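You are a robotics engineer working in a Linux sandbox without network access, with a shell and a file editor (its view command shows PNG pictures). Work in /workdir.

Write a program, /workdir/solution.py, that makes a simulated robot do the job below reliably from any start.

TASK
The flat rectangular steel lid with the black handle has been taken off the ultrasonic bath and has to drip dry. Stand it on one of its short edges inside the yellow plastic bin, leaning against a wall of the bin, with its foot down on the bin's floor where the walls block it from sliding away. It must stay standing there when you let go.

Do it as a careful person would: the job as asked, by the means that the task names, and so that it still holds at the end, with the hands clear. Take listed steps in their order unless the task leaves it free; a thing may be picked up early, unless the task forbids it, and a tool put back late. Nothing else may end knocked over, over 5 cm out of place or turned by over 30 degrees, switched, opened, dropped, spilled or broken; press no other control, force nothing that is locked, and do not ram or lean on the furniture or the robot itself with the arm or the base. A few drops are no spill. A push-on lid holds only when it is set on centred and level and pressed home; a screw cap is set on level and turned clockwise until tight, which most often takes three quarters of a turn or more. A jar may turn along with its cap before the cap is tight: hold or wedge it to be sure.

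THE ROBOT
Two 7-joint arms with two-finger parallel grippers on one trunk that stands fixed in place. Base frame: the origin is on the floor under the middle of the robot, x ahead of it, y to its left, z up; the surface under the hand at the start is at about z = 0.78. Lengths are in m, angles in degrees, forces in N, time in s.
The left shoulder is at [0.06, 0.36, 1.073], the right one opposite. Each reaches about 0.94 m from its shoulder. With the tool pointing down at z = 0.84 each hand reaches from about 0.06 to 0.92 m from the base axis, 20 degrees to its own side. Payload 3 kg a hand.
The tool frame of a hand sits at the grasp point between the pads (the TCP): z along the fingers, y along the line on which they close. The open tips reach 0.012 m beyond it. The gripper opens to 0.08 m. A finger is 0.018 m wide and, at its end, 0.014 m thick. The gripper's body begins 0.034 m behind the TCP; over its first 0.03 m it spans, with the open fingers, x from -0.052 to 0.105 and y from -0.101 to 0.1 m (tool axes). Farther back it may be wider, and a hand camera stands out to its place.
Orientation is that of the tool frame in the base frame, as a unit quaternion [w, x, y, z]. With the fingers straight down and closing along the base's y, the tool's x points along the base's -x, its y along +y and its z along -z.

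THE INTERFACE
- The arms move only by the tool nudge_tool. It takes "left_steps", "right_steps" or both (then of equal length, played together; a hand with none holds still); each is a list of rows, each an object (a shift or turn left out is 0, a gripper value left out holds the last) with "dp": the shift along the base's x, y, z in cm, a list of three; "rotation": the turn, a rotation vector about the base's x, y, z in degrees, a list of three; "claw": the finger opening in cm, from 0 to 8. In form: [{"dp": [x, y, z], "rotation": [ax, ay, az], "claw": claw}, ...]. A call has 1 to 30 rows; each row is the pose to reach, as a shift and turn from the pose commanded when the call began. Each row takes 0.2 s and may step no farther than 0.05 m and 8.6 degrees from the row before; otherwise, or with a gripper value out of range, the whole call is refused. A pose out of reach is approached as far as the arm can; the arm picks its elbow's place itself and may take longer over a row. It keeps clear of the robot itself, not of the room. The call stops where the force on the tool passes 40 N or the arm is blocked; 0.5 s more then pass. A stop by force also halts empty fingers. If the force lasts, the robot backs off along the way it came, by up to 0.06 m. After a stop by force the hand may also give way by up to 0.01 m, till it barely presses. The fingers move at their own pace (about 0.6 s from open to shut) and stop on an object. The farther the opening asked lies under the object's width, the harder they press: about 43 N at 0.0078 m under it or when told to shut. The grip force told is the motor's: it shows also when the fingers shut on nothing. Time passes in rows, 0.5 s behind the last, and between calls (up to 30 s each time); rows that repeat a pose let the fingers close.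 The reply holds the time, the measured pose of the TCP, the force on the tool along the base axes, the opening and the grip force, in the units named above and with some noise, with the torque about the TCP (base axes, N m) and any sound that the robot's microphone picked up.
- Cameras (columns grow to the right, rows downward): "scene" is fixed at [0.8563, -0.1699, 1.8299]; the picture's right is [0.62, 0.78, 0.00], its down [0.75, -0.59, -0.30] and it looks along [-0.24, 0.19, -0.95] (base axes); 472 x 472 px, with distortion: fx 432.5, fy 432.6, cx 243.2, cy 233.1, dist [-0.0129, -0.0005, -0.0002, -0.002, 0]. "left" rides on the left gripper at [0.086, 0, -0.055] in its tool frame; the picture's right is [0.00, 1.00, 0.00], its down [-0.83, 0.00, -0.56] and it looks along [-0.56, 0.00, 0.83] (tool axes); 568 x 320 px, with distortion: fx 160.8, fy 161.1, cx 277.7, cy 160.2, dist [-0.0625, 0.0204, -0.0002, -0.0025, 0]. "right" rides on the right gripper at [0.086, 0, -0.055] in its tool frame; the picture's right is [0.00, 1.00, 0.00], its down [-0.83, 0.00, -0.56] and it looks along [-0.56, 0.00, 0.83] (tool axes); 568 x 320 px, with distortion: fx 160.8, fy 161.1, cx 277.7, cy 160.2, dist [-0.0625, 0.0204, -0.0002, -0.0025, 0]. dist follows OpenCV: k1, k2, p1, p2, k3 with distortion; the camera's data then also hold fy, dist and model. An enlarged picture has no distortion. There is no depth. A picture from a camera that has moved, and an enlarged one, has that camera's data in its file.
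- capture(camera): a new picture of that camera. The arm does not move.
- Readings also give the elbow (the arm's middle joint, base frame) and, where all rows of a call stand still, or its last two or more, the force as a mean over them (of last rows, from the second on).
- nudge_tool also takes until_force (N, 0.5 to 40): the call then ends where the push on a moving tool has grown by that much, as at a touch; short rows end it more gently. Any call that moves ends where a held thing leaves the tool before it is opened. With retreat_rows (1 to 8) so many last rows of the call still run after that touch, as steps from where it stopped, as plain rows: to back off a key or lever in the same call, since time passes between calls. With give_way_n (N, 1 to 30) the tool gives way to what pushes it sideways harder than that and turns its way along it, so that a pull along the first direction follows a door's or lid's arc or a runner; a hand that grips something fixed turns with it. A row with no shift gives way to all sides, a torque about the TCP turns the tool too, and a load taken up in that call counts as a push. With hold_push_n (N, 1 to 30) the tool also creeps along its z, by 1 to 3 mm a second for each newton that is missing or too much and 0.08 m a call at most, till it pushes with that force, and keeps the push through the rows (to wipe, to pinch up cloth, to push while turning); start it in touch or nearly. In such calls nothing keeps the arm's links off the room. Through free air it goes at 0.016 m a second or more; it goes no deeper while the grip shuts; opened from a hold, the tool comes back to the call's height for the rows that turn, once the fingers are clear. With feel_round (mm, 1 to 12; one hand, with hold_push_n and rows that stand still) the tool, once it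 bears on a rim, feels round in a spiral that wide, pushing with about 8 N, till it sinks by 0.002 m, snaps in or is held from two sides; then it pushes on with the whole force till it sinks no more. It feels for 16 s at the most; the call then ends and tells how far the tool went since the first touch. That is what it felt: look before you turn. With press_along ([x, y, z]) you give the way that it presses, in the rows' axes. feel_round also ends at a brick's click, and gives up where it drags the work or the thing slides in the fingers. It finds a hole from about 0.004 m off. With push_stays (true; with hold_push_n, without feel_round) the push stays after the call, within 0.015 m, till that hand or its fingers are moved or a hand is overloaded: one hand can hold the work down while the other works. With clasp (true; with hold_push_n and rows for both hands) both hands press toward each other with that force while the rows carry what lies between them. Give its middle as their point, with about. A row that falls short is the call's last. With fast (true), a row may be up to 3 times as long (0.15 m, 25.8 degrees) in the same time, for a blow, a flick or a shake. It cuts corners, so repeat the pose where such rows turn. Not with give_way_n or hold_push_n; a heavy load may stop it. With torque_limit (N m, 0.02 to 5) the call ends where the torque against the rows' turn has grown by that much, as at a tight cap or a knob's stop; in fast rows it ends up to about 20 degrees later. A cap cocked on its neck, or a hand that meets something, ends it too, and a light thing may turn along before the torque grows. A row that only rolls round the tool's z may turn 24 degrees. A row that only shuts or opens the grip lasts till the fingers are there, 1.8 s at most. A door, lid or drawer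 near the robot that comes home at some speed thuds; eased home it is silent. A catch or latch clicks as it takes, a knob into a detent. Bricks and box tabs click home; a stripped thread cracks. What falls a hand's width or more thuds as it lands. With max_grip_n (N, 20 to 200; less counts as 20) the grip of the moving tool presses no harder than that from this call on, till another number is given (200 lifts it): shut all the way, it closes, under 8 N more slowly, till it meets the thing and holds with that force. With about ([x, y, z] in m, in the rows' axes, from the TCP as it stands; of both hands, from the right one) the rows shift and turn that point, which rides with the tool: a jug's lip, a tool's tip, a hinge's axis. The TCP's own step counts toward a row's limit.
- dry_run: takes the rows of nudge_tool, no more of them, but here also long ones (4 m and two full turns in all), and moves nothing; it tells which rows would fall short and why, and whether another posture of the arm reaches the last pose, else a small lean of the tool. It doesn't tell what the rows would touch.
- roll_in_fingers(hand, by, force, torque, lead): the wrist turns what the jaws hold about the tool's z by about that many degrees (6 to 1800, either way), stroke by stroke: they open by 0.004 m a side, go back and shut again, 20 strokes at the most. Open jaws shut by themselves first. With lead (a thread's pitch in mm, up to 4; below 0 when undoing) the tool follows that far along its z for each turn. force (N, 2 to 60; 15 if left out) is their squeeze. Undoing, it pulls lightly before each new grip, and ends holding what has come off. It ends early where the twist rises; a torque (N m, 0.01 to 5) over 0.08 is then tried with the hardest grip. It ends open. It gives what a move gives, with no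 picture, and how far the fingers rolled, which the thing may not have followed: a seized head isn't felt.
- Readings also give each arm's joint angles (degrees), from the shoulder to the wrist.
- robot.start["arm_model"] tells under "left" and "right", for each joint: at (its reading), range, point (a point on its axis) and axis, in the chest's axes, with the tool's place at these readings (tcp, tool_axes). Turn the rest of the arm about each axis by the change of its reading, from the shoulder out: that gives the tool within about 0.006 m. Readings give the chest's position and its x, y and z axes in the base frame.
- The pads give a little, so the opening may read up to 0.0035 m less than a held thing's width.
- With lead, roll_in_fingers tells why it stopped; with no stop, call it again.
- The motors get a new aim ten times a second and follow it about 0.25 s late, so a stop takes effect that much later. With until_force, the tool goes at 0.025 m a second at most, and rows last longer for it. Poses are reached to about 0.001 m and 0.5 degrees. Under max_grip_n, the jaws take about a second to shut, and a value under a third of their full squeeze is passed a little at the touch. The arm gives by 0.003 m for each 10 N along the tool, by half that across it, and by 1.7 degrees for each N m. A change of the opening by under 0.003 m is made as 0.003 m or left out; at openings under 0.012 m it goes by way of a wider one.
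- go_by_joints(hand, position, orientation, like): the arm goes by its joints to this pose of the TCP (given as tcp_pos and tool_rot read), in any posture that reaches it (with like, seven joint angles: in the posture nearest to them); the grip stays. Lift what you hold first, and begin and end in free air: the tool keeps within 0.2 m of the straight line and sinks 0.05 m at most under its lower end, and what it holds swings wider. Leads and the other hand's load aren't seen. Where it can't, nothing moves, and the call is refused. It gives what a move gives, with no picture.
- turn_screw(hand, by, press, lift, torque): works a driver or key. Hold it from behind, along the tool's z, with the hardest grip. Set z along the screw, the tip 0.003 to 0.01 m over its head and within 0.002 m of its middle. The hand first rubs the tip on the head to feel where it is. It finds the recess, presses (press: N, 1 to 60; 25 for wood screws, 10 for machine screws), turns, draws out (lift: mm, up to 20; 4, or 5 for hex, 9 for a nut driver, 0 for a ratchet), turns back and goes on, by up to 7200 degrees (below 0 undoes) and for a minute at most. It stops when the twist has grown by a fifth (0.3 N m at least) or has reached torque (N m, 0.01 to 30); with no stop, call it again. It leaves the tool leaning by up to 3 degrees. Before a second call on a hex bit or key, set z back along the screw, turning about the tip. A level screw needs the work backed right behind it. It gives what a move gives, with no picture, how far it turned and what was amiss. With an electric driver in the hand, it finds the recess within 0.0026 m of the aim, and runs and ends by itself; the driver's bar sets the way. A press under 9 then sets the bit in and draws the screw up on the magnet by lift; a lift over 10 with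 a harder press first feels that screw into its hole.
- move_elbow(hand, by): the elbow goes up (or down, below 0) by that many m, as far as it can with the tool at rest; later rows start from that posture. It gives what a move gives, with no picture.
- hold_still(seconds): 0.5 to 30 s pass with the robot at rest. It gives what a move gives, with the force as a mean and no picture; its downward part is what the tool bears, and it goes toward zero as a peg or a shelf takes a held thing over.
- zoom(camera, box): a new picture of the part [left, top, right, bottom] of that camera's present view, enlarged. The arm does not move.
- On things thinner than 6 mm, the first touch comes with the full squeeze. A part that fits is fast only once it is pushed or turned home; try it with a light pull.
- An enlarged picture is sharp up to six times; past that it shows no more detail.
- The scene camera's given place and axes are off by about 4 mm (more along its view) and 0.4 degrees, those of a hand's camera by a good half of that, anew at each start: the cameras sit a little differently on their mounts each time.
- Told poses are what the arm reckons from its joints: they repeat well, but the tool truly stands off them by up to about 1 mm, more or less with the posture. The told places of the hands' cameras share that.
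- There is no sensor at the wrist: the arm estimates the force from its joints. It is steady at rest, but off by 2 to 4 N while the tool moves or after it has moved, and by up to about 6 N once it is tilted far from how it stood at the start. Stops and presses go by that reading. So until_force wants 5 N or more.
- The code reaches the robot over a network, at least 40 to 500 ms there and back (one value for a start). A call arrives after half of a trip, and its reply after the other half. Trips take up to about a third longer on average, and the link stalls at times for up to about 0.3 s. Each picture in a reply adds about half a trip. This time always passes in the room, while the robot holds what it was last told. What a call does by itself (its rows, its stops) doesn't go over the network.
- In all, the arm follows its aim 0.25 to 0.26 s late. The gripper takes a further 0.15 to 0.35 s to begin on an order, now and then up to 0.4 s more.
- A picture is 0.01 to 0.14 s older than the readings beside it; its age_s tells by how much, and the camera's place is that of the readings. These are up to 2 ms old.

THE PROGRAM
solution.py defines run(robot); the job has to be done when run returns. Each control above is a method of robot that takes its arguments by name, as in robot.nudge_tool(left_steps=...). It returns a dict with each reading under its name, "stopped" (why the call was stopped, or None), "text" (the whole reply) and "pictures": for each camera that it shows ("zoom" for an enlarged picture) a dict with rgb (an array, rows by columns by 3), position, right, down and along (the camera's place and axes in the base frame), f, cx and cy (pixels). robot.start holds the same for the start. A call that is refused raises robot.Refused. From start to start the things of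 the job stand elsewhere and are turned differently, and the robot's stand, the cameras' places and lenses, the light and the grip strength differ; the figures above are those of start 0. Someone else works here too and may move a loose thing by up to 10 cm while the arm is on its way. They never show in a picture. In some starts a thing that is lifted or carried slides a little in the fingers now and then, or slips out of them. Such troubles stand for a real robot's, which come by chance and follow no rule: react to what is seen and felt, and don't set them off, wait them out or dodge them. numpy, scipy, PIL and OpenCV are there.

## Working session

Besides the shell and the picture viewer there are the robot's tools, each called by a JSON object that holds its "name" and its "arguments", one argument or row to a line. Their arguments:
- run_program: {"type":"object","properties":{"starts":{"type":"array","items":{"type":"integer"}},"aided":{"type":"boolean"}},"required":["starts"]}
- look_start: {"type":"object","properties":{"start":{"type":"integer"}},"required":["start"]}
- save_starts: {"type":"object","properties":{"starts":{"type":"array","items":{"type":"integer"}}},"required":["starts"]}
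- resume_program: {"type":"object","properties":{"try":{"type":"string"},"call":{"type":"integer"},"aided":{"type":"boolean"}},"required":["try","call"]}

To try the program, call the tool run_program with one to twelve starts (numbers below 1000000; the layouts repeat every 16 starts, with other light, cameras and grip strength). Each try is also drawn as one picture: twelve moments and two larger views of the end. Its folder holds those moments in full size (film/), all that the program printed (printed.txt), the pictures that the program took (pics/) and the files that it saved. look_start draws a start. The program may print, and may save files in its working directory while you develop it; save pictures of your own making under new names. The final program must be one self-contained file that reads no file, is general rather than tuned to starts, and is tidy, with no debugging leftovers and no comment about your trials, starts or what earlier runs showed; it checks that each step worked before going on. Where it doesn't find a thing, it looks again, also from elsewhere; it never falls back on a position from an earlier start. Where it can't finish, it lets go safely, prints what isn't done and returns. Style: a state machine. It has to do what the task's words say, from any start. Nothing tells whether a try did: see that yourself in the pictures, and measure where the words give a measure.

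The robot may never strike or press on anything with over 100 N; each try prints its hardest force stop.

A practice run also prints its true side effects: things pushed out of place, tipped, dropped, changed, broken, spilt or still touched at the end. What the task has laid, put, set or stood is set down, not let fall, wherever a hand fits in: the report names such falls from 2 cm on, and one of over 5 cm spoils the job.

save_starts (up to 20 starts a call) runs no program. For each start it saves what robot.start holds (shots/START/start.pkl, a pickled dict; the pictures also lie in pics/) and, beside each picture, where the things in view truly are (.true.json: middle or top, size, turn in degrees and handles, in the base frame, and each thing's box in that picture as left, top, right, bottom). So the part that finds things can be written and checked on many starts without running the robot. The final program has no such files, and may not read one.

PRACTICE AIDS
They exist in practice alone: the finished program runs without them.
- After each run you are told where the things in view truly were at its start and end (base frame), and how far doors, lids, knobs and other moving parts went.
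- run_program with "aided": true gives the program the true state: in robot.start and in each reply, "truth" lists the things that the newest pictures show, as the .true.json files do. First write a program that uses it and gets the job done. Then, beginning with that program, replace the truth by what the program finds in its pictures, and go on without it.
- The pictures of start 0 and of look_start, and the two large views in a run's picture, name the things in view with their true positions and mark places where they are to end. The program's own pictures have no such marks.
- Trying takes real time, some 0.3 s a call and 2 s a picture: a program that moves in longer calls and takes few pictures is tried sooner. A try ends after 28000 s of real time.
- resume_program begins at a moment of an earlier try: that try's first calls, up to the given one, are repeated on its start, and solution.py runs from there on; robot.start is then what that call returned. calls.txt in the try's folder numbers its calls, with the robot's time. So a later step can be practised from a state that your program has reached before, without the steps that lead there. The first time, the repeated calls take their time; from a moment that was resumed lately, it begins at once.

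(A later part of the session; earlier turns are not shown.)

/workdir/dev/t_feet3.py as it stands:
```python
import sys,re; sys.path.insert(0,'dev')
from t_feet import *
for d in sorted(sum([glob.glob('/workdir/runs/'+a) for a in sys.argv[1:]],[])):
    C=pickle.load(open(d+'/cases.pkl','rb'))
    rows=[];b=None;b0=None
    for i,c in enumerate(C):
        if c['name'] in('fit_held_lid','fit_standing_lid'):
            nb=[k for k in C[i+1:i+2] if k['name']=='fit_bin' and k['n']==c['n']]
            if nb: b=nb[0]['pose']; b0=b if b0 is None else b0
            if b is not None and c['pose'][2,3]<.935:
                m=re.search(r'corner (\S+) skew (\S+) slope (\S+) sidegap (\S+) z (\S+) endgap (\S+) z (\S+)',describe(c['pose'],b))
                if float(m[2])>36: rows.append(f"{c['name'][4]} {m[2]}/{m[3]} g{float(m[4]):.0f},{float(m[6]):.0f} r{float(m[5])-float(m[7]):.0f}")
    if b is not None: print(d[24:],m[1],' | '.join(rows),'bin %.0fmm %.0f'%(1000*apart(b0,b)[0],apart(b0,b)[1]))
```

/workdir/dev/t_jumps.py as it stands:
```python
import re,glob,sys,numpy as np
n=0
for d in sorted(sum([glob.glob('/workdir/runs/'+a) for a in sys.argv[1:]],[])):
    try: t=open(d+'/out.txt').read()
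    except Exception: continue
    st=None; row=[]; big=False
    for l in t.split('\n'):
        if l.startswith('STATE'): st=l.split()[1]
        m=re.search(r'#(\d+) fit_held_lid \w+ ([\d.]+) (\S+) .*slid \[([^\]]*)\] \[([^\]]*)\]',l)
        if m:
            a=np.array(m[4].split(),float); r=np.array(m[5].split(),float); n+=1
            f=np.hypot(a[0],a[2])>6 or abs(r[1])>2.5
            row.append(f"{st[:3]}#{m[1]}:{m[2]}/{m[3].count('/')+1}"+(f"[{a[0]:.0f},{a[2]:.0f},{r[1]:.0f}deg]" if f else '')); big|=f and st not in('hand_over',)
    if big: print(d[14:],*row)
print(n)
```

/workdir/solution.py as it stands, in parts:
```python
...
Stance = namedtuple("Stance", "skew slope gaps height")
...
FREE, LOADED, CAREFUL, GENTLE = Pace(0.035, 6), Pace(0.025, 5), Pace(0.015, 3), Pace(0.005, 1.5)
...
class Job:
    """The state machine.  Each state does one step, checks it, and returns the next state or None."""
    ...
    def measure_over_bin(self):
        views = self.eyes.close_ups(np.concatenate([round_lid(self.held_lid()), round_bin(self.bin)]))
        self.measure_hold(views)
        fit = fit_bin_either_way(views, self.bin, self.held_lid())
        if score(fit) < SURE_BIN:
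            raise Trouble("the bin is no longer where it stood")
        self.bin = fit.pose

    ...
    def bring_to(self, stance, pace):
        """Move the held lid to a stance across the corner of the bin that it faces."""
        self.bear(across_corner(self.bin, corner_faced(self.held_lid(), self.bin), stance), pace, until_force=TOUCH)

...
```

{"name": "run_program", "arguments": {
  "starts": [2096,2097,2098,2099,2100,2101,2102,2103,2104,2105,2106,2107]
}}

```text
start 2096: the program ran to its end; ended at 147 s after 93 calls; force stops 0; side effects: none; picture: runs/052_start2096/film.png
truly, at the start (base frame, m): bath lid middle [0.763, 0.251, 0.796], turned -154.0 degrees; parts bin middle [0.744, -0.153, 0.842], turned 51.0 degrees; tester probe middle [1.027, 0.28, 1.089], slid to 0.0 (shut 0.0, open 0.11); valve spring middle [0.722, -0.35, 0.805], turned -90.0 degrees
truly, at the end (base frame, m): bath lid middle [0.703, -0.116, 0.915], turned -82.0 degrees; parts bin middle [0.737, -0.138, 0.842], turned 53.0 degrees; valve spring middle [0.722, -0.35, 0.805], turned -90.0 degrees; valve spring middle [0.722, -0.392, 0.805], turned -50.0 degrees; valve spring middle [0.722, -0.434, 0.805], turned -10.0 degrees
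truly, parts that move: tester probe slides from 0 (shut) to 110 (open) mm: 0 at the start, 0 to 0 on the way, 0 at the end; measure button slides from 0 (shut) to 4 (open) mm: -0 at the start, -0 to -0 on the way, -0 at the end; air valve lever turns from 0 (shut) to 90 (open) degrees: 0 at the start, 0 to 0 on the way, 0 at the end; rinse water lever turns from 0 (shut) to 80 (open) degrees: 0 at the start, 0 to 0 on the way, 0 at the end; air pressure selector turns from -45 (shut) to 45 (open) degrees: 45 at the start, 45 to 45 on the way, 45 at the end; blow-off hood turns from 0 (shut) to 105 (open) degrees: -0 at the start, -0 to -0 on the way, -0 at the end
Setback in grasp: the lid is no longer where it lay | Done: the lid leans in the bin, 12 degrees from upright.

start 2097: the program ran to its end; ended at 98 s after 78 calls; force stops 0; side effects: none; picture: runs/052_start2097/film.png
truly, at the start (base frame, m): bath lid middle [0.829, 0.206, 0.796], turned 113.0 degrees; parts bin middle [0.854, -0.134, 0.842], turned 45.0 degrees; valve spring middle [0.722, -0.416, 0.805], turned -90.0 degrees
truly, at the end (base frame, m): bath lid middle [0.819, -0.098, 0.916], turned 91.0 degrees; parts bin middle [0.85, -0.126, 0.842], turned 45.0 degrees; valve spring middle [0.722, -0.416, 0.805], turned -90.0 degrees
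truly, parts that move: air valve lever turns from 0 (shut) to 90 (open) degrees: 0 at the start, 0 to 0 on the way, 0 at the end; tester probe slides from 0 (shut) to 110 (open) mm: 0 at the start, 0 to 0 on the way, 0 at the end; air pressure selector turns from -45 (shut) to 45 (open) degrees: 45 at the start, 45 to 45 on the way, 45 at the end; measure button slides from 0 (shut) to 4 (open) mm: -0 at the start, -0 to -0 on the way, -0 at the end; blow-off hood turns from 0 (shut) to 105 (open) degrees: -0 at the start, -0 to -0 on the way, -0 at the end; blow-off stop button slides from 0 (shut) to 4 (open) mm: -0 at the start, -0 to -0 on the way, -0 at the end; blow-off start button slides from 0 (shut) to 4 (open) mm: -0 at the start, -0 to -0 on the way, -0 at the end
Done: the lid leans in the bin, 11 degrees from upright.

start 2098: the program ran to its end; ended at 139 s after 101 calls; force stops 0; side effects: none; picture: runs/052_start2098/film.png
truly, at the start (base frame, m): bath lid middle [0.895, 0.192, 0.796], turned -6.0 degrees; parts bin middle [0.854, -0.095, 0.842], turned 76.0 degrees; engine valve middle [0.728, -0.33, 0.835], turned -90.0 degrees; valve spring middle [0.67, -0.33, 0.805], turned -90.0 degrees; engine valve middle [0.728, -0.372, 0.835], turned -90.0 degrees; valve spring middle [0.67, -0.372, 0.805], turned -50.0 degrees; engine valve middle [0.728, -0.414, 0.835], turned -90.0 degrees; valve spring middle [0.67, -0.414, 0.805], turned -10.0 degrees; engine valve middle [0.728, -0.456, 0.835], turned -90.0 degrees; valve spring middle [0.67, -0.456, 0.805], turned 30.0 degrees; long steel tray middle [0.698, -0.43, 0.791], turned -90.0 degrees
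truly, at the end (base frame, m): bath lid middle [0.902, -0.112, 0.915], turned -56.0 degrees; parts bin middle [0.861, -0.106, 0.842], turned 79.0 degrees; valve spring middle [0.67, -0.33, 0.805], turned -90.0 degrees; valve spring middle [0.67, -0.372, 0.805], turned -50.0 degrees; valve spring middle [0.67, -0.414, 0.805], turned -10.0 degrees; engine valve middle [0.728, -0.33, 0.835], turned -90.0 degrees; engine valve middle [0.728, -0.372, 0.835], turned -90.0 degrees; valve spring middle [0.67, -0.456, 0.805], turned 30.0 degrees; engine valve middle [0.728, -0.414, 0.835], turned -90.0 degrees
truly, parts that move: air valve lever turns from 0 (shut) to 90 (open) degrees: 0 at the start, 0 to 0 on the way, 0 at the end; tester probe slides from 0 (shut) to 110 (open) mm: 0 at the start, 0 to 0 on the way, 0 at the end; air pressure selector turns from -45 (shut) to 45 (open) degrees: 45 at the start, 45 to 45 on the way, 45 at the end; measure button slides from 0 (shut) to 4 (open) mm: -0 at the start, -0 to -0 on the way, -0 at the end; blow-off hood turns from 0 (shut) to 105 (open) degrees: -0 at the start, -0 to -0 on the way, -0 at the end; blow-off stop button slides from 0 (shut) to 4 (open) mm: -0 at the start, -0 to -0 on the way, -0 at the end; blow-off start button slides from 0 (shut) to 4 (open) mm: -0 at the start, -0 to -0 on the way, -0 at the end
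Setback in lift: the left hand did not arrive: stopped in row 6 (left hand): the held thin | Done: the lid leans in the bin, 9 degrees from upright.

start 2099: the program ran to its end; ended at 122 s after 93 calls; force stops 0; side effects: none; picture: runs/052_start2099/film.png
truly, at the start (base frame, m): bath lid middle [0.741, 0.333, 0.796], turned -6.0 degrees; parts bin middle [0.82, -0.016, 0.842], turned 140.0 degrees; valve spring middle [0.722, -0.22, 0.805], turned -90.0 degrees; valve spring middle [0.722, -0.262, 0.805], turned -50.0 degrees; engine valve middle [0.78, -0.22, 0.835], turned -90.0 degrees; valve spring middle [0.722, -0.304, 0.805], turned -10.0 degrees; engine valve middle [0.78, -0.262, 0.835], turned -90.0 degrees; valve spring middle [0.722, -0.346, 0.805], turned 30.0 degrees; engine valve middle [0.78, -0.304, 0.835], turned -90.0 degrees; long steel tray middle [0.75, -0.32, 0.791], turned -90.0 degrees; engine valve middle [0.78, -0.346, 0.835], turned -90.0 degrees
truly, at the end (base frame, m): bath lid middle [0.849, 0.021, 0.915], turned -86.0 degrees; parts bin middle [0.821, -0.006, 0.842], turned 139.0 degrees; valve spring middle [0.722, -0.262, 0.805], turned -50.0 degrees; valve spring middle [0.722, -0.304, 0.805], turned -10.0 degrees; valve spring middle [0.722, -0.22, 0.805], turned -90.0 degrees; valve spring middle [0.722, -0.346, 0.805], turned 30.0 degrees
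truly, parts that move: tester probe slides from 0 (shut) to 110 (open) mm: 0 at the start, 0 to 0 on the way, 0 at the end; air valve lever turns from 0 (shut) to 90 (open) degrees: 0 at the start, 0 to 0 on the way, 0 at the end; measure button slides from 0 (shut) to 4 (open) mm: -0 at the start, -0 to -0 on the way, -0 at the end; air pressure selector turns from -45 (shut) to 45 (open) degrees: 45 at the start, 45 to 45 on the way, 45 at the end; blow-off hood turns from 0 (shut) to 105 (open) degrees: -0 at the start, -0 to -0 on the way, -0 at the end; blow-off stop button slides from 0 (shut) to 4 (open) mm: -0 at the start, -0 to -0 on the way, -0 at the end
Setback in grasp: the lid is no longer where it lay | Done: the lid leans in the bin, 12 degrees from upright.

start 2100: the program ran to its end; ended at 114 s after 78 calls; force stops 0; side effects: none; picture: runs/052_start2100/film.png
truly, at the start (base frame, m): bath lid middle [0.742, 0.259, 0.796], turned -96.0 degrees; parts bin middle [0.808, -0.105, 0.842], turned -111.0 degrees; valve spring middle [0.722, -0.282, 0.805], turned -90.0 degrees; valve spring middle [0.722, -0.324, 0.805], turned -50.0 degrees; engine valve middle [0.78, -0.282, 0.835], turned -90.0 degrees; valve spring middle [0.722, -0.366, 0.805], turned -10.0 degrees; engine valve middle [0.78, -0.324, 0.835], turned -90.0 degrees
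truly, at the end (base frame, m): bath lid middle [0.854, -0.123, 0.915], turned -158.0 degrees; parts bin middle [0.819, -0.105, 0.842], turned -113.0 degrees; valve spring middle [0.722, -0.282, 0.805], turned -90.0 degrees; valve spring middle [0.722, -0.324, 0.805], turned -50.0 degrees; valve spring middle [0.722, -0.366, 0.805], turned -10.0 degrees; valve spring middle [0.722, -0.408, 0.805], turned 30.0 degrees
truly, parts that move: tester probe slides from 0 (shut) to 110 (open) mm: 0 at the start, 0 to 0 on the way, 0 at the end; air valve lever turns from 0 (shut) to 90 (open) degrees: 0 at the start, 0 to 0 on the way, 0 at the end; measure button slides from 0 (shut) to 4 (open) mm: -0 at the start, -0 to -0 on the way, -0 at the end; blow-off hood turns from 0 (shut) to 105 (open) degrees: -0 at the start, -0 to -0 on the way, -0 at the end; air pressure selector turns from -45 (shut) to 45 (open) degrees: 45 at the start, 45 to 45 on the way, 45 at the end; blow-off stop button slides from 0 (shut) to 4 (open) mm: -0 at the start, -0 to -0 on the way, -0 at the end; blow-off start button slides from 0 (shut) to 4 (open) mm: -0 at the start, -0 to -0 on the way, -0 at the end
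Done: the lid leans in the bin, 12 degrees from upright.

start 2101: the program ran to its end; ended at 100 s after 78 calls; force stops 0; side effects: none; picture: runs/052_start2101/film.png
truly, at the start (base frame, m): bath lid middle [0.766, 0.263, 0.796], turned -26.0 degrees; parts bin middle [0.865, -0.022, 0.842], turned 106.0 degrees; lab beaker middle [0.78, 0.47, 0.827], turned -90.0 degrees; valve spring middle [0.722, -0.279, 0.805], turned -90.0 degrees
truly, at the end (base frame, m): bath lid middle [0.91, -0.006, 0.916], turned -122.0 degrees; parts bin middle [0.869, -0.015, 0.842], turned 104.0 degrees; valve spring middle [0.722, -0.279, 0.805], turned -90.0 degrees; valve spring middle [0.722, -0.321, 0.805], turned -50.0 degrees; valve spring middle [0.722, -0.363, 0.805], turned -10.0 degrees; valve spring middle [0.722, -0.405, 0.805], turned 30.0 degrees
truly, parts that move: measure button slides from 0 (shut) to 4 (open) mm: -0 at the start, -0 to -0 on the way, -0 at the end; tester probe slides from 0 (shut) to 110 (open) mm: 0 at the start, 0 to 0 on the way, 0 at the end; air valve lever turns from 0 (shut) to 90 (open) degrees: 0 at the start, 0 to 0 on the way, 0 at the end; rinse water lever turns from 0 (shut) to 80 (open) degrees: 0 at the start, 0 to 0 on the way, 0 at the end; blow-off hood turns from 0 (shut) to 105 (open) degrees: -0 at the start, -0 to -0 on the way, -0 at the end; air pressure selector turns from -45 (shut) to 45 (open) degrees: 45 at the start, 45 to 45 on the way, 45 at the end
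Done: the lid leans in the bin, 11 degrees from upright.

start 2102: the program ran to its end; ended at 93 s after 78 calls; force stops 0; side effects: none; picture: runs/052_start2102/film.png
truly, at the start (base frame, m): bath lid middle [0.707, 0.297, 0.796], turned -3.0 degrees; parts bin middle [0.732, 0.05, 0.842], turned 107.0 degrees; lab beaker middle [0.73, 0.52, 0.827], turned -90.0 degrees; tester probe middle [0.977, 0.33, 1.089], slid to 0.0 (shut 0.0, open 0.11)
truly, at the end (base frame, m): bath lid middle [0.781, 0.064, 0.915], turned 59.0 degrees; parts bin middle [0.741, 0.056, 0.842], turned 105.0 degrees; valve spring middle [0.672, -0.269, 0.805], turned -50.0 degrees; valve spring middle [0.672, -0.311, 0.805], turned -10.0 degrees; valve spring middle [0.672, -0.227, 0.805], turned -90.0 degrees; valve spring middle [0.672, -0.353, 0.805], turned 30.0 degrees; engine valve middle [0.73, -0.269, 0.835], turned -90.0 degrees; engine valve middle [0.73, -0.311, 0.835], turned -90.0 degrees; engine valve middle [0.73, -0.227, 0.835], turned -90.0 degrees; engine valve middle [0.73, -0.353, 0.835], turned -90.0 degrees; long steel tray middle [0.7, -0.327, 0.791], turned -90.0 degrees
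truly, parts that move: tester probe slides from 0 (shut) to 110 (open) mm: 0 at the start, 0 to 0 on the way, 0 at the end; air valve lever turns from 0 (shut) to 90 (open) degrees: 0 at the start, 0 to 0 on the way, 0 at the end; rinse water lever turns from 0 (shut) to 80 (open) degrees: 0 at the start, 0 to 0 on the way, 0 at the end; measure button slides from 0 (shut) to 4 (open) mm: -0 at the start, -0 to -0 on the way, -0 at the end; blow-off hood turns from 0 (shut) to 105 (open) degrees: -0 at the start, -0 to -0 on the way, -0 at the end; air pressure selector turns from -45 (shut) to 45 (open) degrees: 45 at the start, 45 to 45 on the way, 45 at the end
Done: the lid leans in the bin, 12 degrees from upright.

start 2103: the program ran to its end; ended at 90 s after 77 calls; force stops 0; side effects: none; picture: runs/052_start2103/film.png
truly, at the start (base frame, m): bath lid middle [0.874, 0.094, 0.796], turned 10.0 degrees; parts bin middle [0.802, -0.139, 0.842], turned 92.0 degrees; tester probe middle [1.027, 0.33, 1.089], slid to 0.0 (shut 0.0, open 0.11); valve spring middle [0.684, -0.38, 0.805], turned -90.0 degrees; valve spring middle [0.684, -0.422, 0.805], turned -50.0 degrees; engine valve middle [0.742, -0.38, 0.835], turned -90.0 degrees
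truly, at the end (base frame, m): bath lid middle [0.851, -0.135, 0.915], turned 43.0 degrees; parts bin middle [0.81, -0.132, 0.842], turned 88.0 degrees; valve spring middle [0.684, -0.38, 0.805], turned -90.0 degrees; valve spring middle [0.684, -0.422, 0.805], turned -50.0 degrees; engine valve middle [0.742, -0.38, 0.835], turned -90.0 degrees; valve spring middle [0.684, -0.464, 0.805], turned -10.0 degrees
truly, parts that move: tester probe slides from 0 (shut) to 110 (open) mm: 0 at the start, 0 to 0 on the way, 0 at the end; air valve lever turns from 0 (shut) to 90 (open) degrees: 0 at the start, 0 to 0 on the way, 0 at the end; air pressure selector turns from -45 (shut) to 45 (open) degrees: 45 at the start, 45 to 45 on the way, 45 at the end; blow-off hood turns from 0 (shut) to 105 (open) degrees: -0 at the start, -0 to -0 on the way, -0 at the end; measure button slides from 0 (shut) to 4 (open) mm: -0 at the start, -0 to -0 on the way, -0 at the end; blow-off stop button slides from 0 (shut) to 4 (open) mm: -0 at the start, -0 to -0 on the way, -0 at the end; blow-off start button slides from 0 (shut) to 4 (open) mm: -0 at the start, -0 to -0 on the way, -0 at the end
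Done: the lid leans in the bin, 12 degrees from upright.

start 2104: the program ran to its end; ended at 96 s after 78 calls; force stops 0; side effects: none; picture: runs/052_start2104/film.png
truly, at the start (base frame, m): bath lid middle [0.723, 0.248, 0.796], turned -68.0 degrees; parts bin middle [0.825, -0.113, 0.842], turned -10.0 degrees; valve spring middle [0.722, -0.286, 0.805], turned -90.0 degrees; lab beaker middle [0.78, 0.47, 0.827], turned -90.0 degrees; valve spring middle [0.722, -0.328, 0.805], turned -50.0 degrees; engine valve middle [0.78, -0.286, 0.835], turned -90.0 degrees; valve spring middle [0.722, -0.37, 0.805], turned -10.0 degrees; engine valve middle [0.78, -0.328, 0.835], turned -90.0 degrees
truly, at the end (base frame, m): bath lid middle [0.816, -0.162, 0.916], turned 123.0 degrees; parts bin middle [0.827, -0.122, 0.842], turned -12.0 degrees; valve spring middle [0.722, -0.286, 0.805], turned -90.0 degrees; valve spring middle [0.722, -0.328, 0.805], turned -50.0 degrees; valve spring middle [0.722, -0.37, 0.805], turned -10.0 degrees; valve spring middle [0.722, -0.412, 0.805], turned 30.0 degrees
truly, parts that move: measure button slides from 0 (shut) to 4 (open) mm: -0 at the start, -0 to -0 on the way, -0 at the end; tester probe slides from 0 (shut) to 110 (open) mm: 0 at the start, 0 to 0 on the way, 0 at the end; air valve lever turns from 0 (shut) to 90 (open) degrees: 0 at the start, 0 to 0 on the way, 0 at the end; blow-off hood turns from 0 (shut) to 105 (open) degrees: -0 at the start, -0 to -0 on the way, -0 at the end; air pressure selector turns from -45 (shut) to 45 (open) degrees: 45 at the start, 45 to 45 on the way, 45 at the end; blow-off stop button slides from 0 (shut) to 4 (open) mm: -0 at the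 start, -0 to -0 on the way, -0 at the end
Done: the lid leans in the bin, 10 degrees from upright.

start 2105: the program ran to its end; ended at 134 s after 98 calls; force stops 0; side effects: none; picture: runs/052_start2105/film.png
truly, at the start (base frame, m): bath lid middle [0.677, 0.088, 0.796], turned -4.0 degrees; parts bin middle [0.755, -0.162, 0.842], turned 170.0 degrees; valve spring middle [0.672, -0.349, 0.805], turned -90.0 degrees; valve spring middle [0.672, -0.391, 0.805], turned -50.0 degrees; engine valve middle [0.73, -0.349, 0.835], turned -90.0 degrees; valve spring middle [0.672, -0.433, 0.805], turned -10.0 degrees; engine valve middle [0.73, -0.391, 0.835], turned -90.0 degrees; engine valve middle [0.73, -0.433, 0.835], turned -90.0 degrees; valve spring middle [0.672, -0.475, 0.805], turned 30.0 degrees
truly, at the end (base frame, m): bath lid middle [0.76, -0.113, 0.915], turned 36.0 degrees; parts bin middle [0.758, -0.15, 0.842], turned 172.0 degrees; valve spring middle [0.672, -0.349, 0.805], turned -90.0 degrees; valve spring middle [0.672, -0.391, 0.805], turned -50.0 degrees; valve spring middle [0.672, -0.433, 0.805], turned -10.0 degrees; engine valve middle [0.73, -0.349, 0.835], turned -90.0 degrees; engine valve middle [0.73, -0.391, 0.835], turned -90.0 degrees; valve spring middle [0.672, -0.475, 0.805], turned 30.0 degrees; engine valve middle [0.73, -0.433, 0.835], turned -90.0 degrees
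truly, parts that move: air pressure selector turns from -45 (shut) to 45 (open) degrees: 45 at the start, 45 to 45 on the way, 45 at the end; air valve lever turns from 0 (shut) to 90 (open) degrees: 0 at the start, 0 to 0 on the way, 0 at the end; tester probe slides from 0 (shut) to 110 (open) mm: 0 at the start, 0 to 0 on the way, 0 at the end; measure button slides from 0 (shut) to 4 (open) mm: -0 at the start, -0 to -0 on the way, -0 at the end; blow-off hood turns from 0 (shut) to 105 (open) degrees: -0 at the start, -0 to -0 on the way, -0 at the end; blow-off start button slides from 0 (shut) to 4 (open) mm: -0 at the start, -0 to -0 on the way, -0 at the end; blow-off stop button slides from 0 (shut) to 4 (open) mm: -0 at the start, -0 to -0 on the way, -0 at the end
Setback in grasp: the lid is no longer where it lay | Done: the lid leans in the bin, 12 degrees from upright.

start 2106: the program ran to its end; ended at 148 s after 102 calls; force stops 0; side effects: none; picture: runs/052_start2106/film.png
truly, at the start (base frame, m): bath lid middle [0.881, 0.151, 0.796], turned -53.0 degrees; parts bin middle [0.775, -0.167, 0.842], turned 175.0 degrees
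truly, at the end (base frame, m): bath lid middle [0.778, -0.118, 0.916], turned -139.0 degrees; parts bin middle [0.776, -0.161, 0.842], turned 175.0 degrees
truly, parts that move: air valve lever turns from 0 (shut) to 90 (open) degrees: 0 at the start, 0 to 0 on the way, 0 at the end; tester probe slides from 0 (shut) to 110 (open) mm: 0 at the start, 0 to 0 on the way, 0 at the end; air pressure selector turns from -45 (shut) to 45 (open) degrees: 45 at the start, 45 to 45 on the way, 45 at the end; measure button slides from 0 (shut) to 4 (open) mm: -0 at the start, -0 to -0 on the way, -0 at the end; blow-off hood turns from 0 (shut) to 105 (open) degrees: -0 at the start, -0 to -0 on the way, -0 at the end; blow-off stop button slides from 0 (shut) to 4 (open) mm: -0 at the start, -0 to -0 on the way, -0 at the end
Setback in lift: the left hand did not arrive: stopped in row 7 (left hand): the held thin | Done: the lid leans in the bin, 10 degrees from upright.

start 2107: the program ran to its end; ended at 85 s after 78 calls; force stops 0; side effects: none; picture: runs/052_start2107/film.png
truly, at the start (base frame, m): bath lid middle [0.803, 0.274, 0.796], turned -60.0 degrees; parts bin middle [0.924, -0.033, 0.842], turned -132.0 degrees
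truly, at the end (base frame, m): bath lid middle [0.881, -0.001, 0.916], turned -86.0 degrees; parts bin middle [0.914, -0.027, 0.842], turned -132.0 degrees
truly, parts that move: measure button slides from 0 (shut) to 4 (open) mm: -0 at the start, -0 to -0 on the way, -0 at the end; tester probe slides from 0 (shut) to 110 (open) mm: 0 at the start, 0 to 0 on the way, 0 at the end; air valve lever turns from 0 (shut) to 90 (open) degrees: 0 at the start, 0 to 0 on the way, 0 at the end; blow-off hood turns from 0 (shut) to 105 (open) degrees: -0 at the start, -0 to -0 on the way, -0 at the end; air pressure selector turns from -45 (shut) to 45 (open) degrees: 45 at the start, 45 to 45 on the way, 45 at the end
Done: the lid leans in the bin, 11 degrees from upright.
```

```bash
cd /workdir; python3 dev/t_feet3.py '052_*'; python3 dev/t_jumps.py '052_*'
```

```text
096 +1+1 h 46.9/79.0 g10,9 r-2 | h 45.7/79.8 g13,8 r-3 | s 45.5/78.1 g6,3 r-2 | s 44.5/77.9 g7,5 r-1 bin 17mm 3
097 +1+1 h 47.7/79.4 g6,4 r-1 | h 47.2/78.6 g6,5 r-0 | s 47.0/78.6 g6,5 r1 | s 45.8/79.3 g7,7 r-0 bin 12mm 1
098 -1-1 h 46.3/79.6 g11,5 r1 | h 45.8/79.5 g10,6 r-0 | s 45.7/79.5 g10,5 r0 | s 45.6/80.6 g10,8 r-0 bin 12mm 177
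099 +1-1 h 47.6/79.6 g9,3 r-0 | h 46.0/78.2 g8,4 r0 | s 45.6/78.0 g10,2 r-1 | s 45.3/77.8 g7,2 r0 bin 10mm 1
100 -1+1 h 47.6/79.3 g9,3 r-4 | h 45.5/78.2 g8,1 r-2 | s 44.9/77.8 g8,2 r-1 | s 44.9/77.6 g7,4 r-1 bin 10mm 2
101 +1-1 h 47.3/79.5 g9,3 r-0 | h 46.0/79.0 g10,2 r0 | s 45.7/78.8 g11,1 r-0 | s 46.1/78.9 g7,5 r0 bin 8mm 179
102 +1-1 h 46.9/79.5 g6,5 r-0 | h 45.7/78.9 g6,5 r-1 | s 45.5/78.7 g7,5 r-0 | s 45.6/78.2 g5,4 r0 bin 10mm 2
103 +1-1 h 46.3/79.9 g15,-0 r0 | h 45.4/79.7 g15,-0 r-2 | s 44.7/78.1 g13,0 r-4 | s 45.1/78.3 g8,0 r-1 bin 8mm 3
104 +1-1 h 46.6/79.5 g4,5 r2 | h 45.9/79.3 g4,6 r1 | s 48.9/78.0 g-1,9 r3 | s 45.5/80.4 g8,8 r-1 bin 7mm 2
105 -1-1 h 48.0/79.3 g3,6 r-2 | h 45.5/78.7 g4,7 r0 | s 44.6/77.3 g4,7 r-0 | s 44.4/77.6 g5,5 r-1 bin 11mm 2
106 -1-1 h 48.1/79.2 g4,4 r-1 | h 47.3/78.9 g5,4 r-0 | s 46.7/79.1 g5,5 r1 | s 46.6/79.5 g3,9 r2 bin 11mm 0
107 -1-1 h 47.7/79.2 g2,9 r1 | h 47.0/79.1 g4,9 r-2 | s 45.9/79.4 g6,7 r-0 | s 46.2/79.5 g3,10 r2 bin 15mm 0
84
```

View /workdir/runs/052_start2103/film.png

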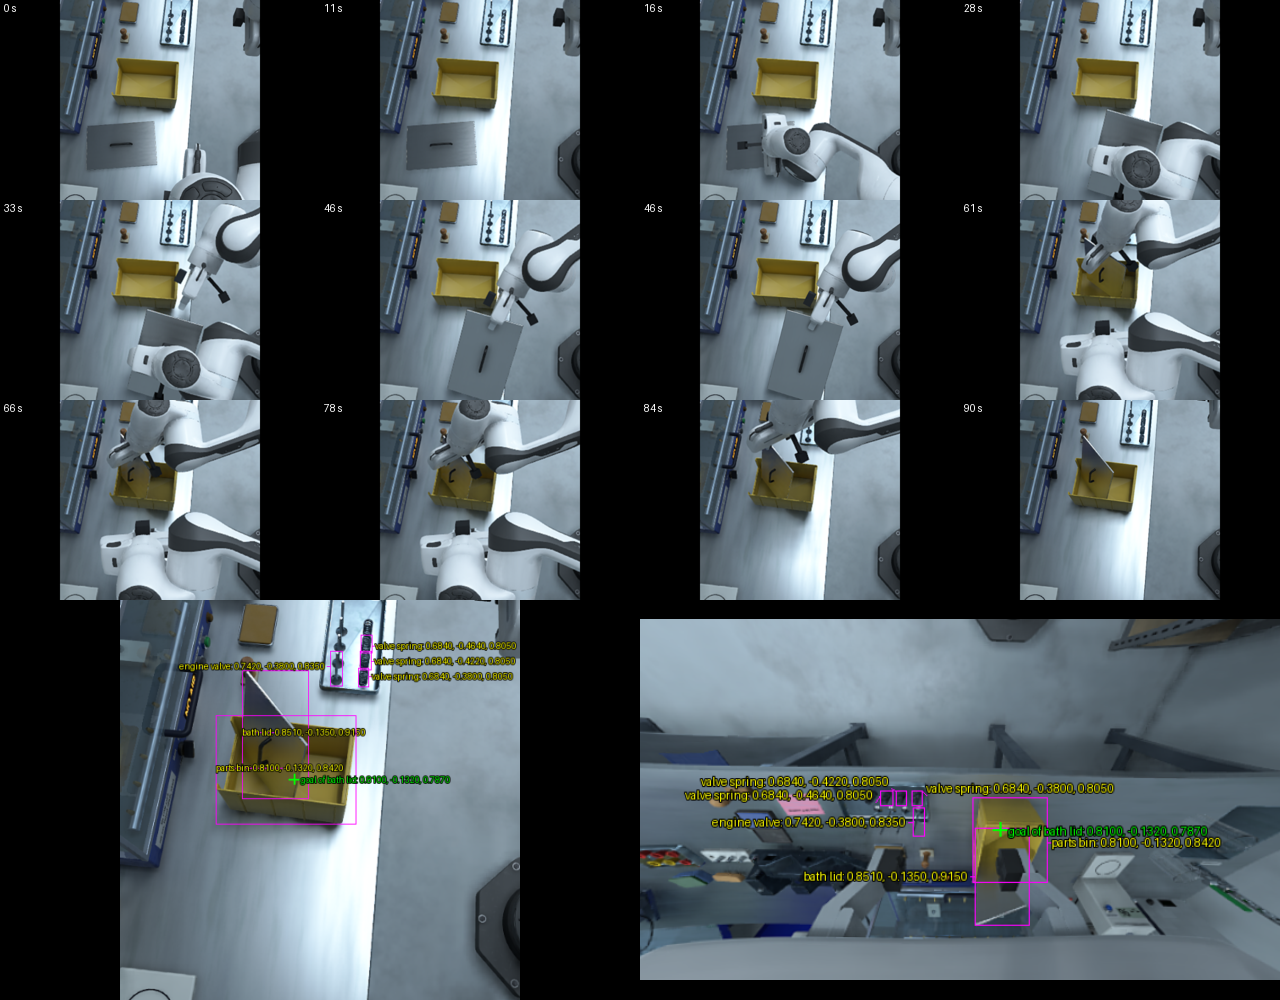

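```bash
cd /workdir; cat src/b_arm.py; cat dev/force_slide.py
```

```text
# ---------------------------------------------------------------- arms

# Joint angles at which the hands wait, high over the bench's edge; the left elbow is tucked in.
REST = {"left": (-26, -23, 23, 123, 9, 79, -5), "right": (6, -20, 4, 126, 1, 75, 9)}
TUCKED_Y = 0.28
SWEEP_PARTS = 10

# Balls (x, y, z, radius) in the tool frame that cover the gripper's body, its camera and the wrist.
HAND_BALLS = np.array(
    [(0, y, -0.064, 0.032) for y in (-0.075, -0.038, 0, 0.038, 0.075)]
    + [(0.086, 0, -0.062, 0.026), (0.05, 0, -0.09, 0.025), (-0.028, 0, -0.07, 0.026),
       (0, 0, -0.125, 0.05), (0, 0, -0.175, 0.055), (0, 0, -0.235, 0.055)])
# Balls on the forearm: how far from the elbow to the wrist, how far along the axis of the nearer one, radius.
FOREARM_BALLS = np.array([(0, 0.06, 0.058), (0, -0.06, 0.058), (0.25, 0, 0.075), (0.5, 0, 0.075), (0.75, 0, 0.075),
                          (1, 0.06, 0.065), (1, -0.06, 0.065)])
BALL_RADII = np.concatenate([HAND_BALLS[:, 3], FOREARM_BALLS[:, 2]])


def finger_balls(opening):
    return np.array([(0, side * (opening / 2 + out), z, radius) for side in (1, -1)
                     for out, z, radius in ((0.007, 0.004, 0.012), (0.011, -0.012, 0.013), (0.016, -0.028, 0.016))])


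Track = namedtuple("Track", "joints cost balls")


class Arm:
    """Kinematics of one arm, for many postures at once."""

    def __init__(self, start, hand):
        model = start["arm_model"][hand]
        axes, origin = np.array(start["chest axes"]), np.array(start["chest position"])
        self.at = np.radians(model["at"])
        self.low, self.high = np.radians(model["range"]).T
        self.points = np.array(model["point"]) @ axes + origin
        self.axes = np.array(model["axis"]) @ axes
        self.axes /= np.linalg.norm(self.axes, axis=1, keepdims=True)
        self.crosses = np.cross(np.eye(3), self.axes[:, None])
        self.tool = shift(*(np.array(model["tcp"]) @ axes + origin))
        self.tool[:3, :3] = Rotation.from_matrix((np.array(model["tool_axes"]) @ axes).T).as_matrix()
        self.shoulder = self.points[0]
        self.last_joint = apply(inverse(self.tool), self.points[6:])[0]
        self.wrist_offset = np.linalg.norm(self.points[6] - self.points[5])
        self.span = (np.linalg.norm(self.points[3] - self.points[1])
                     + np.linalg.norm(self.points[5] - self.points[3]))
        self.rest = np.radians(REST[hand])
        self.parked = self.forward(self.rest[None])[0][0]

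    def forward(self, joints):
        """Tool poses, and a point and the axis of each joint."""
        pose = np.tile(np.eye(4), (len(joints), 1, 1))
        link = pose.copy()
        points, axes = [], []
        for point, axis, cross, angle in zip(self.points, self.axes, self.crosses, (joints - self.at).T):
            points.append(pose[:, :3, :3] @ point + pose[:, :3, 3])
            axes.append(pose[:, :3, :3] @ axis)
            angle = angle[:, None, None]
            link[:, :3, :3] = np.eye(3) + np.sin(angle) * cross + (1 - np.cos(angle)) * (cross @ cross)
            link[:, :3, 3] = point - link[:, :3, :3] @ point
            pose = pose @ link
        return pose @ self.tool, np.stack(points, 1), np.stack(axes, 1)

    def balls(self, joints):
        tool, points, axes = self.forward(joints)
        part, aside = FOREARM_BALLS[:, :1], FOREARM_BALLS[:, 1:2]
        forearm = (1 - part) * (points[:, 3:4] + aside * axes[:, 3:4]) + part * (points[:, 5:6] + aside * axes[:, 5:6])
        return np.concatenate([apply(tool, HAND_BALLS[:, :3]), forearm], axis=1)

    def may_reach(self, tools):
        """A quick test: could the wrist lie near enough to the shoulder?"""
        joint = apply(tools, self.last_joint[None])[:, 0] - self.shoulder
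        along = np.abs(np.sum(joint * tools[:, :3, 2], axis=1))
        across = np.sqrt(np.sum(joint ** 2, axis=1) - along ** 2) - self.wrist_offset
        return np.hypot(along, across) < self.span

    def step(self, joints, goal, tuck=False):
        """One damped step toward the goals.  The spare freedom eases the joints, and may tuck the elbow in."""
        tool, points, axes = self.forward(joints)
        error = np.hstack([goal[:, :3, 3] - tool[:, :3, 3], 0.3 * turn_between(tool, goal)])
        columns = np.concatenate([np.cross(axes, tool[:, None, :3, 3] - points), 0.3 * axes], axis=2)
        jacobian = np.swapaxes(columns, 1, 2)
        relief = 0.25 * (np.maximum(self.low + 0.45 - joints, 0) - np.maximum(joints - self.high + 0.45, 0))
        if tuck:
            outward = np.cross(axes[:, :3], points[:, 3:4] - points[:, :3])[..., 1]
            relief[:, :3] -= 30 * np.clip(points[:, 3, 1:2] - TUCKED_Y, 0, 0.04) * outward
        error -= (jacobian @ relief[..., None])[..., 0]
        weights = np.linalg.solve(jacobian @ columns + 2e-4 * np.eye(6), error[..., None])
        change = (columns @ weights)[..., 0] + relief
        change /= np.maximum(np.abs(change).max(axis=1, keepdims=True) / 0.35, 1)
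        return np.clip(joints + change, self.low, self.high)

    def strain(self, joints, goal):
        """A cost that grows near the ends of the joints and of the reach, and is endless off the goal."""
        tool, points, _ = self.forward(joints)
        distance, angle = apart(tool, goal)
        room = np.degrees(np.minimum(joints - self.low, self.high - joints).min(axis=1))
        slack = self.span - np.linalg.norm(points[:, 5] - self.shoulder, axis=1)
        strain = np.maximum(1 - room / 20, 0) ** 2 + np.maximum(1 - slack / 0.03, 0) ** 2
        return np.where((distance > 0.003) | (angle > 1.5) | (strain > 0.7), np.inf, 3 * strain)

    def postures(self, joints, goal, parts, tuck=False):
        """The postures along straight tool moves, each with its aim."""
        joints = np.broadcast_to(joints, (len(goal), 7))
        first = self.forward(joints)[0]
        for part in np.arange(1, parts + 1) / parts:
            aim = blend(first, goal, part)
            for _ in range(4):
                joints = self.step(joints, aim, tuck)
            yield joints, aim

    def follow(self, joints, goal, parts=6):
        """Straight tool moves, in which the arm finds its own posture."""
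        postures, aims = zip(*self.postures(joints, goal, parts))
        return Track(postures[-1], np.max(list(map(self.strain, postures, aims)), axis=0),
                     np.stack(list(map(self.balls, postures)), axis=1))

    def sweep(self, first, last):
        """The arm's balls as it goes by its joints from the first postures to the last."""
        parts = np.arange(1, SWEEP_PARTS + 1) / SWEEP_PARTS
        return np.stack([self.balls(first + part * (last - first)) for part in parts], axis=1)

    def swing(self, joints, goal):
        """Moves by the joints, to postures with the elbow tucked in."""
        last = list(self.postures(joints, goal, 6, tuck=True))[-1][0]
        for tuck in [True] * 10 + [False] * 3:
            last = self.step(last, goal, tuck)
        return Track(last, self.strain(last, goal), self.sweep(joints, last))


_lower=Job.lower; _SEATED=SEATED
def lower(self):
    globals()['SEATED']=Stance(25,70,(0.005,0.02),0.009) if self.releases==0 else _SEATED
    try: return _lower(self)
    finally: globals()['SEATED']=_SEATED
Job.lower=lower
```

```bash
cd /workdir; cat > dev/force_slide.py <<'E'

_seat=Job.seat
def seat(self):
    if self.seatings: return _seat(self)
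    self.measure_over_bin(); self.seatings.append(self.bin)
    self.bring_to(Stance(38,76,(0.002,0.012),0.009),GENTLE)
    return self.set_down
Job.seat=seat
E
cat src/*.py dev/force_slide.py dev/harness.py > solution.py
```

```text
(no output)
```

{"name": "run_program", "arguments": {
  "starts": [2108,2109,2110,2111]
}}

```text
start 2108: the program ran to its end; ended at 121 s after 104 calls; force stops 0; side effects: none; picture: runs/053_start2108/film.png
truly, at the start (base frame, m): bath lid middle [0.739, 0.288, 0.796], turned 3.0 degrees; parts bin middle [0.759, 0.036, 0.842], turned 128.0 degrees
truly, at the end (base frame, m): bath lid middle [0.798, 0.065, 0.916], turned 81.0 degrees; parts bin middle [0.763, 0.04, 0.842], turned 127.0 degrees; valve spring middle [0.722, -0.306, 0.805], turned -90.0 degrees; valve spring middle [0.722, -0.348, 0.805], turned -50.0 degrees; valve spring middle [0.722, -0.39, 0.805], turned -10.0 degrees; valve spring middle [0.722, -0.432, 0.805], turned 30.0 degrees
truly, parts that move: tester probe slides from 0 (shut) to 110 (open) mm: 0 at the start, 0 to 0 on the way, 0 at the end; rinse water lever turns from 0 (shut) to 80 (open) degrees: 0 at the start, 0 to 0 on the way, 0 at the end; air valve lever turns from 0 (shut) to 90 (open) degrees: 0 at the start, 0 to 0 on the way, 0 at the end; measure button slides from 0 (shut) to 4 (open) mm: -0 at the start, -0 to -0 on the way, -0 at the end; air pressure selector turns from -45 (shut) to 45 (open) degrees: 45 at the start, 45 to 45 on the way, 45 at the end
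The lid does not rest on the wall; it is seated again. | Done: the lid leans in the bin, 10 degrees from upright.

start 2109: the program ran to its end; ended at 205 s after 150 calls; force stops 0; side effects: none; picture: runs/053_start2109/film.png
truly, at the start (base frame, m): bath lid middle [0.791, 0.061, 0.796], turned -4.0 degrees; parts bin middle [0.833, -0.168, 0.842], turned 76.0 degrees
truly, at the end (base frame, m): bath lid middle [0.882, -0.18, 0.915], turned 28.0 degrees; parts bin middle [0.843, -0.166, 0.842], turned 74.0 degrees; valve spring middle [0.744, -0.38, 0.805], turned -90.0 degrees
truly, parts that move: air pressure selector turns from -45 (shut) to 45 (open) degrees: 45 at the start, 45 to 45 on the way, 45 at the end; air valve lever turns from 0 (shut) to 90 (open) degrees: 0 at the start, 0 to 0 on the way, 0 at the end; tester probe slides from 0 (shut) to 110 (open) mm: 0 at the start, 0 to 0 on the way, 0 at the end; measure button slides from 0 (shut) to 4 (open) mm: -0 at the start, -0 to -0 on the way, -0 at the end; blow-off hood turns from 0 (shut) to 105 (open) degrees: -0 at the start, -0 to -0 on the way, -0 at the end; blow-off stop button slides from 0 (shut) to 4 (open) mm: -0 at the start, -0 to -0 on the way, -0 at the end; blow-off start button slides from 0 (shut) to 4 (open) mm: -0 at the start, -0 to -0 on the way, -0 at the end
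Setback in lift: the left hand did not arrive: stopped in row 8 (left hand): the held thin | Setback in lift: the left hand did not arrive: stopped in row 5 (left hand): the held thin | The lid does not rest on the wall; it is seated again. | Done: the lid leans in the bin, 12 degrees from upright.

start 2110: the program ran to its end; ended at 139 s after 104 calls; force stops 0; side effects: none; picture: runs/053_start2110/film.png
truly, at the start (base frame, m): bath lid middle [0.724, 0.26, 0.796], turned -125.0 degrees; parts bin middle [0.812, -0.071, 0.842], turned 143.0 degrees; valve spring middle [0.722, -0.309, 0.805], turned -90.0 degrees
truly, at the end (base frame, m): bath lid middle [0.845, -0.031, 0.915], turned -86.0 degrees; parts bin middle [0.817, -0.06, 0.842], turned 139.0 degrees; valve spring middle [0.722, -0.309, 0.805], turned -90.0 degrees; valve spring middle [0.722, -0.351, 0.805], turned -50.0 degrees; valve spring middle [0.722, -0.393, 0.805], turned -10.0 degrees
truly, parts that move: measure button slides from 0 (shut) to 4 (open) mm: -0 at the start, -0 to -0 on the way, -0 at the end; tester probe slides from 0 (shut) to 110 (open) mm: 0 at the start, 0 to 0 on the way, 0 at the end; air valve lever turns from 0 (shut) to 90 (open) degrees: 0 at the start, 0 to 0 on the way, 0 at the end; blow-off hood turns from 0 (shut) to 105 (open) degrees: -0 at the start, -0 to -0 on the way, -0 at the end; air pressure selector turns from -45 (shut) to 45 (open) degrees: 45 at the start, 45 to 45 on the way, 45 at the end; blow-off stop button slides from 0 (shut) to 4 (open) mm: -0 at the start, -0 to -0 on the way, -0 at the end
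The lid does not rest on the wall; it is seated again. | Done: the lid leans in the bin, 12 degrees from upright.

start 2111: the program ran to its end; ended at 123 s after 104 calls; force stops 0; side effects: none; picture: runs/053_start2111/film.png
truly, at the start (base frame, m): bath lid middle [0.801, 0.275, 0.796], turned 31.0 degrees; parts bin middle [0.881, -0.017, 0.842], turned -81.0 degrees; valve spring middle [0.772, -0.229, 0.805], turned -90.0 degrees; valve spring middle [0.772, -0.271, 0.805], turned -50.0 degrees; engine valve middle [0.83, -0.229, 0.835], turned -90.0 degrees; valve spring middle [0.772, -0.313, 0.805], turned -10.0 degrees
truly, at the end (base frame, m): bath lid middle [0.932, -0.013, 0.915], turned -33.0 degrees; parts bin middle [0.892, -0.024, 0.842], turned -78.0 degrees
truly, parts that move: tester probe slides from 0 (shut) to 110 (open) mm: 0 at the start, 0 to 0 on the way, 0 at the end; air valve lever turns from 0 (shut) to 90 (open) degrees: 0 at the start, 0 to 0 on the way, 0 at the end; measure button slides from 0 (shut) to 4 (open) mm: -0 at the start, -0 to -0 on the way, -0 at the end; blow-off hood turns from 0 (shut) to 105 (open) degrees: -0 at the start, -0 to -0 on the way, -0 at the end; air pressure selector turns from -45 (shut) to 45 (open) degrees: 45 at the start, 45 to 45 on the way, 45 at the end
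The lid does not rest on the wall; it is seated again. | Done: the lid leans in the bin, 11 degrees from upright.
```

```bash
cd /workdir; ls src; cat src/*.py > solution.py; cp solution.py dev/solution_v7.py; python3 dev/unused.py solution.py; awk 'length>120' solution.py; wc solution.py; python3 -c "import ast;ast.parse(open('solution.py').read())"; grep -n "open(\|truth\|pickle\|savez\|imwrite" solution.py
```

```text
a_head.py
b_arm.py
c_plan.py
d_view.py
e_fit.py
f_robot.py
g_job.py
unused global run
blank lines before section 2 ------------------------ poses
blank lines before section 2 ------------------------- arms
blank lines before section 2 --------------------- planning
blank lines before section 2 --------------------- pictures
blank lines before section 2 -- finding the bin and the lid
blank lines before section 2 --- the robot's hands and eyes
blank lines before section 2 ---------------------- the job
 1587  9124 78443 solution.py
```

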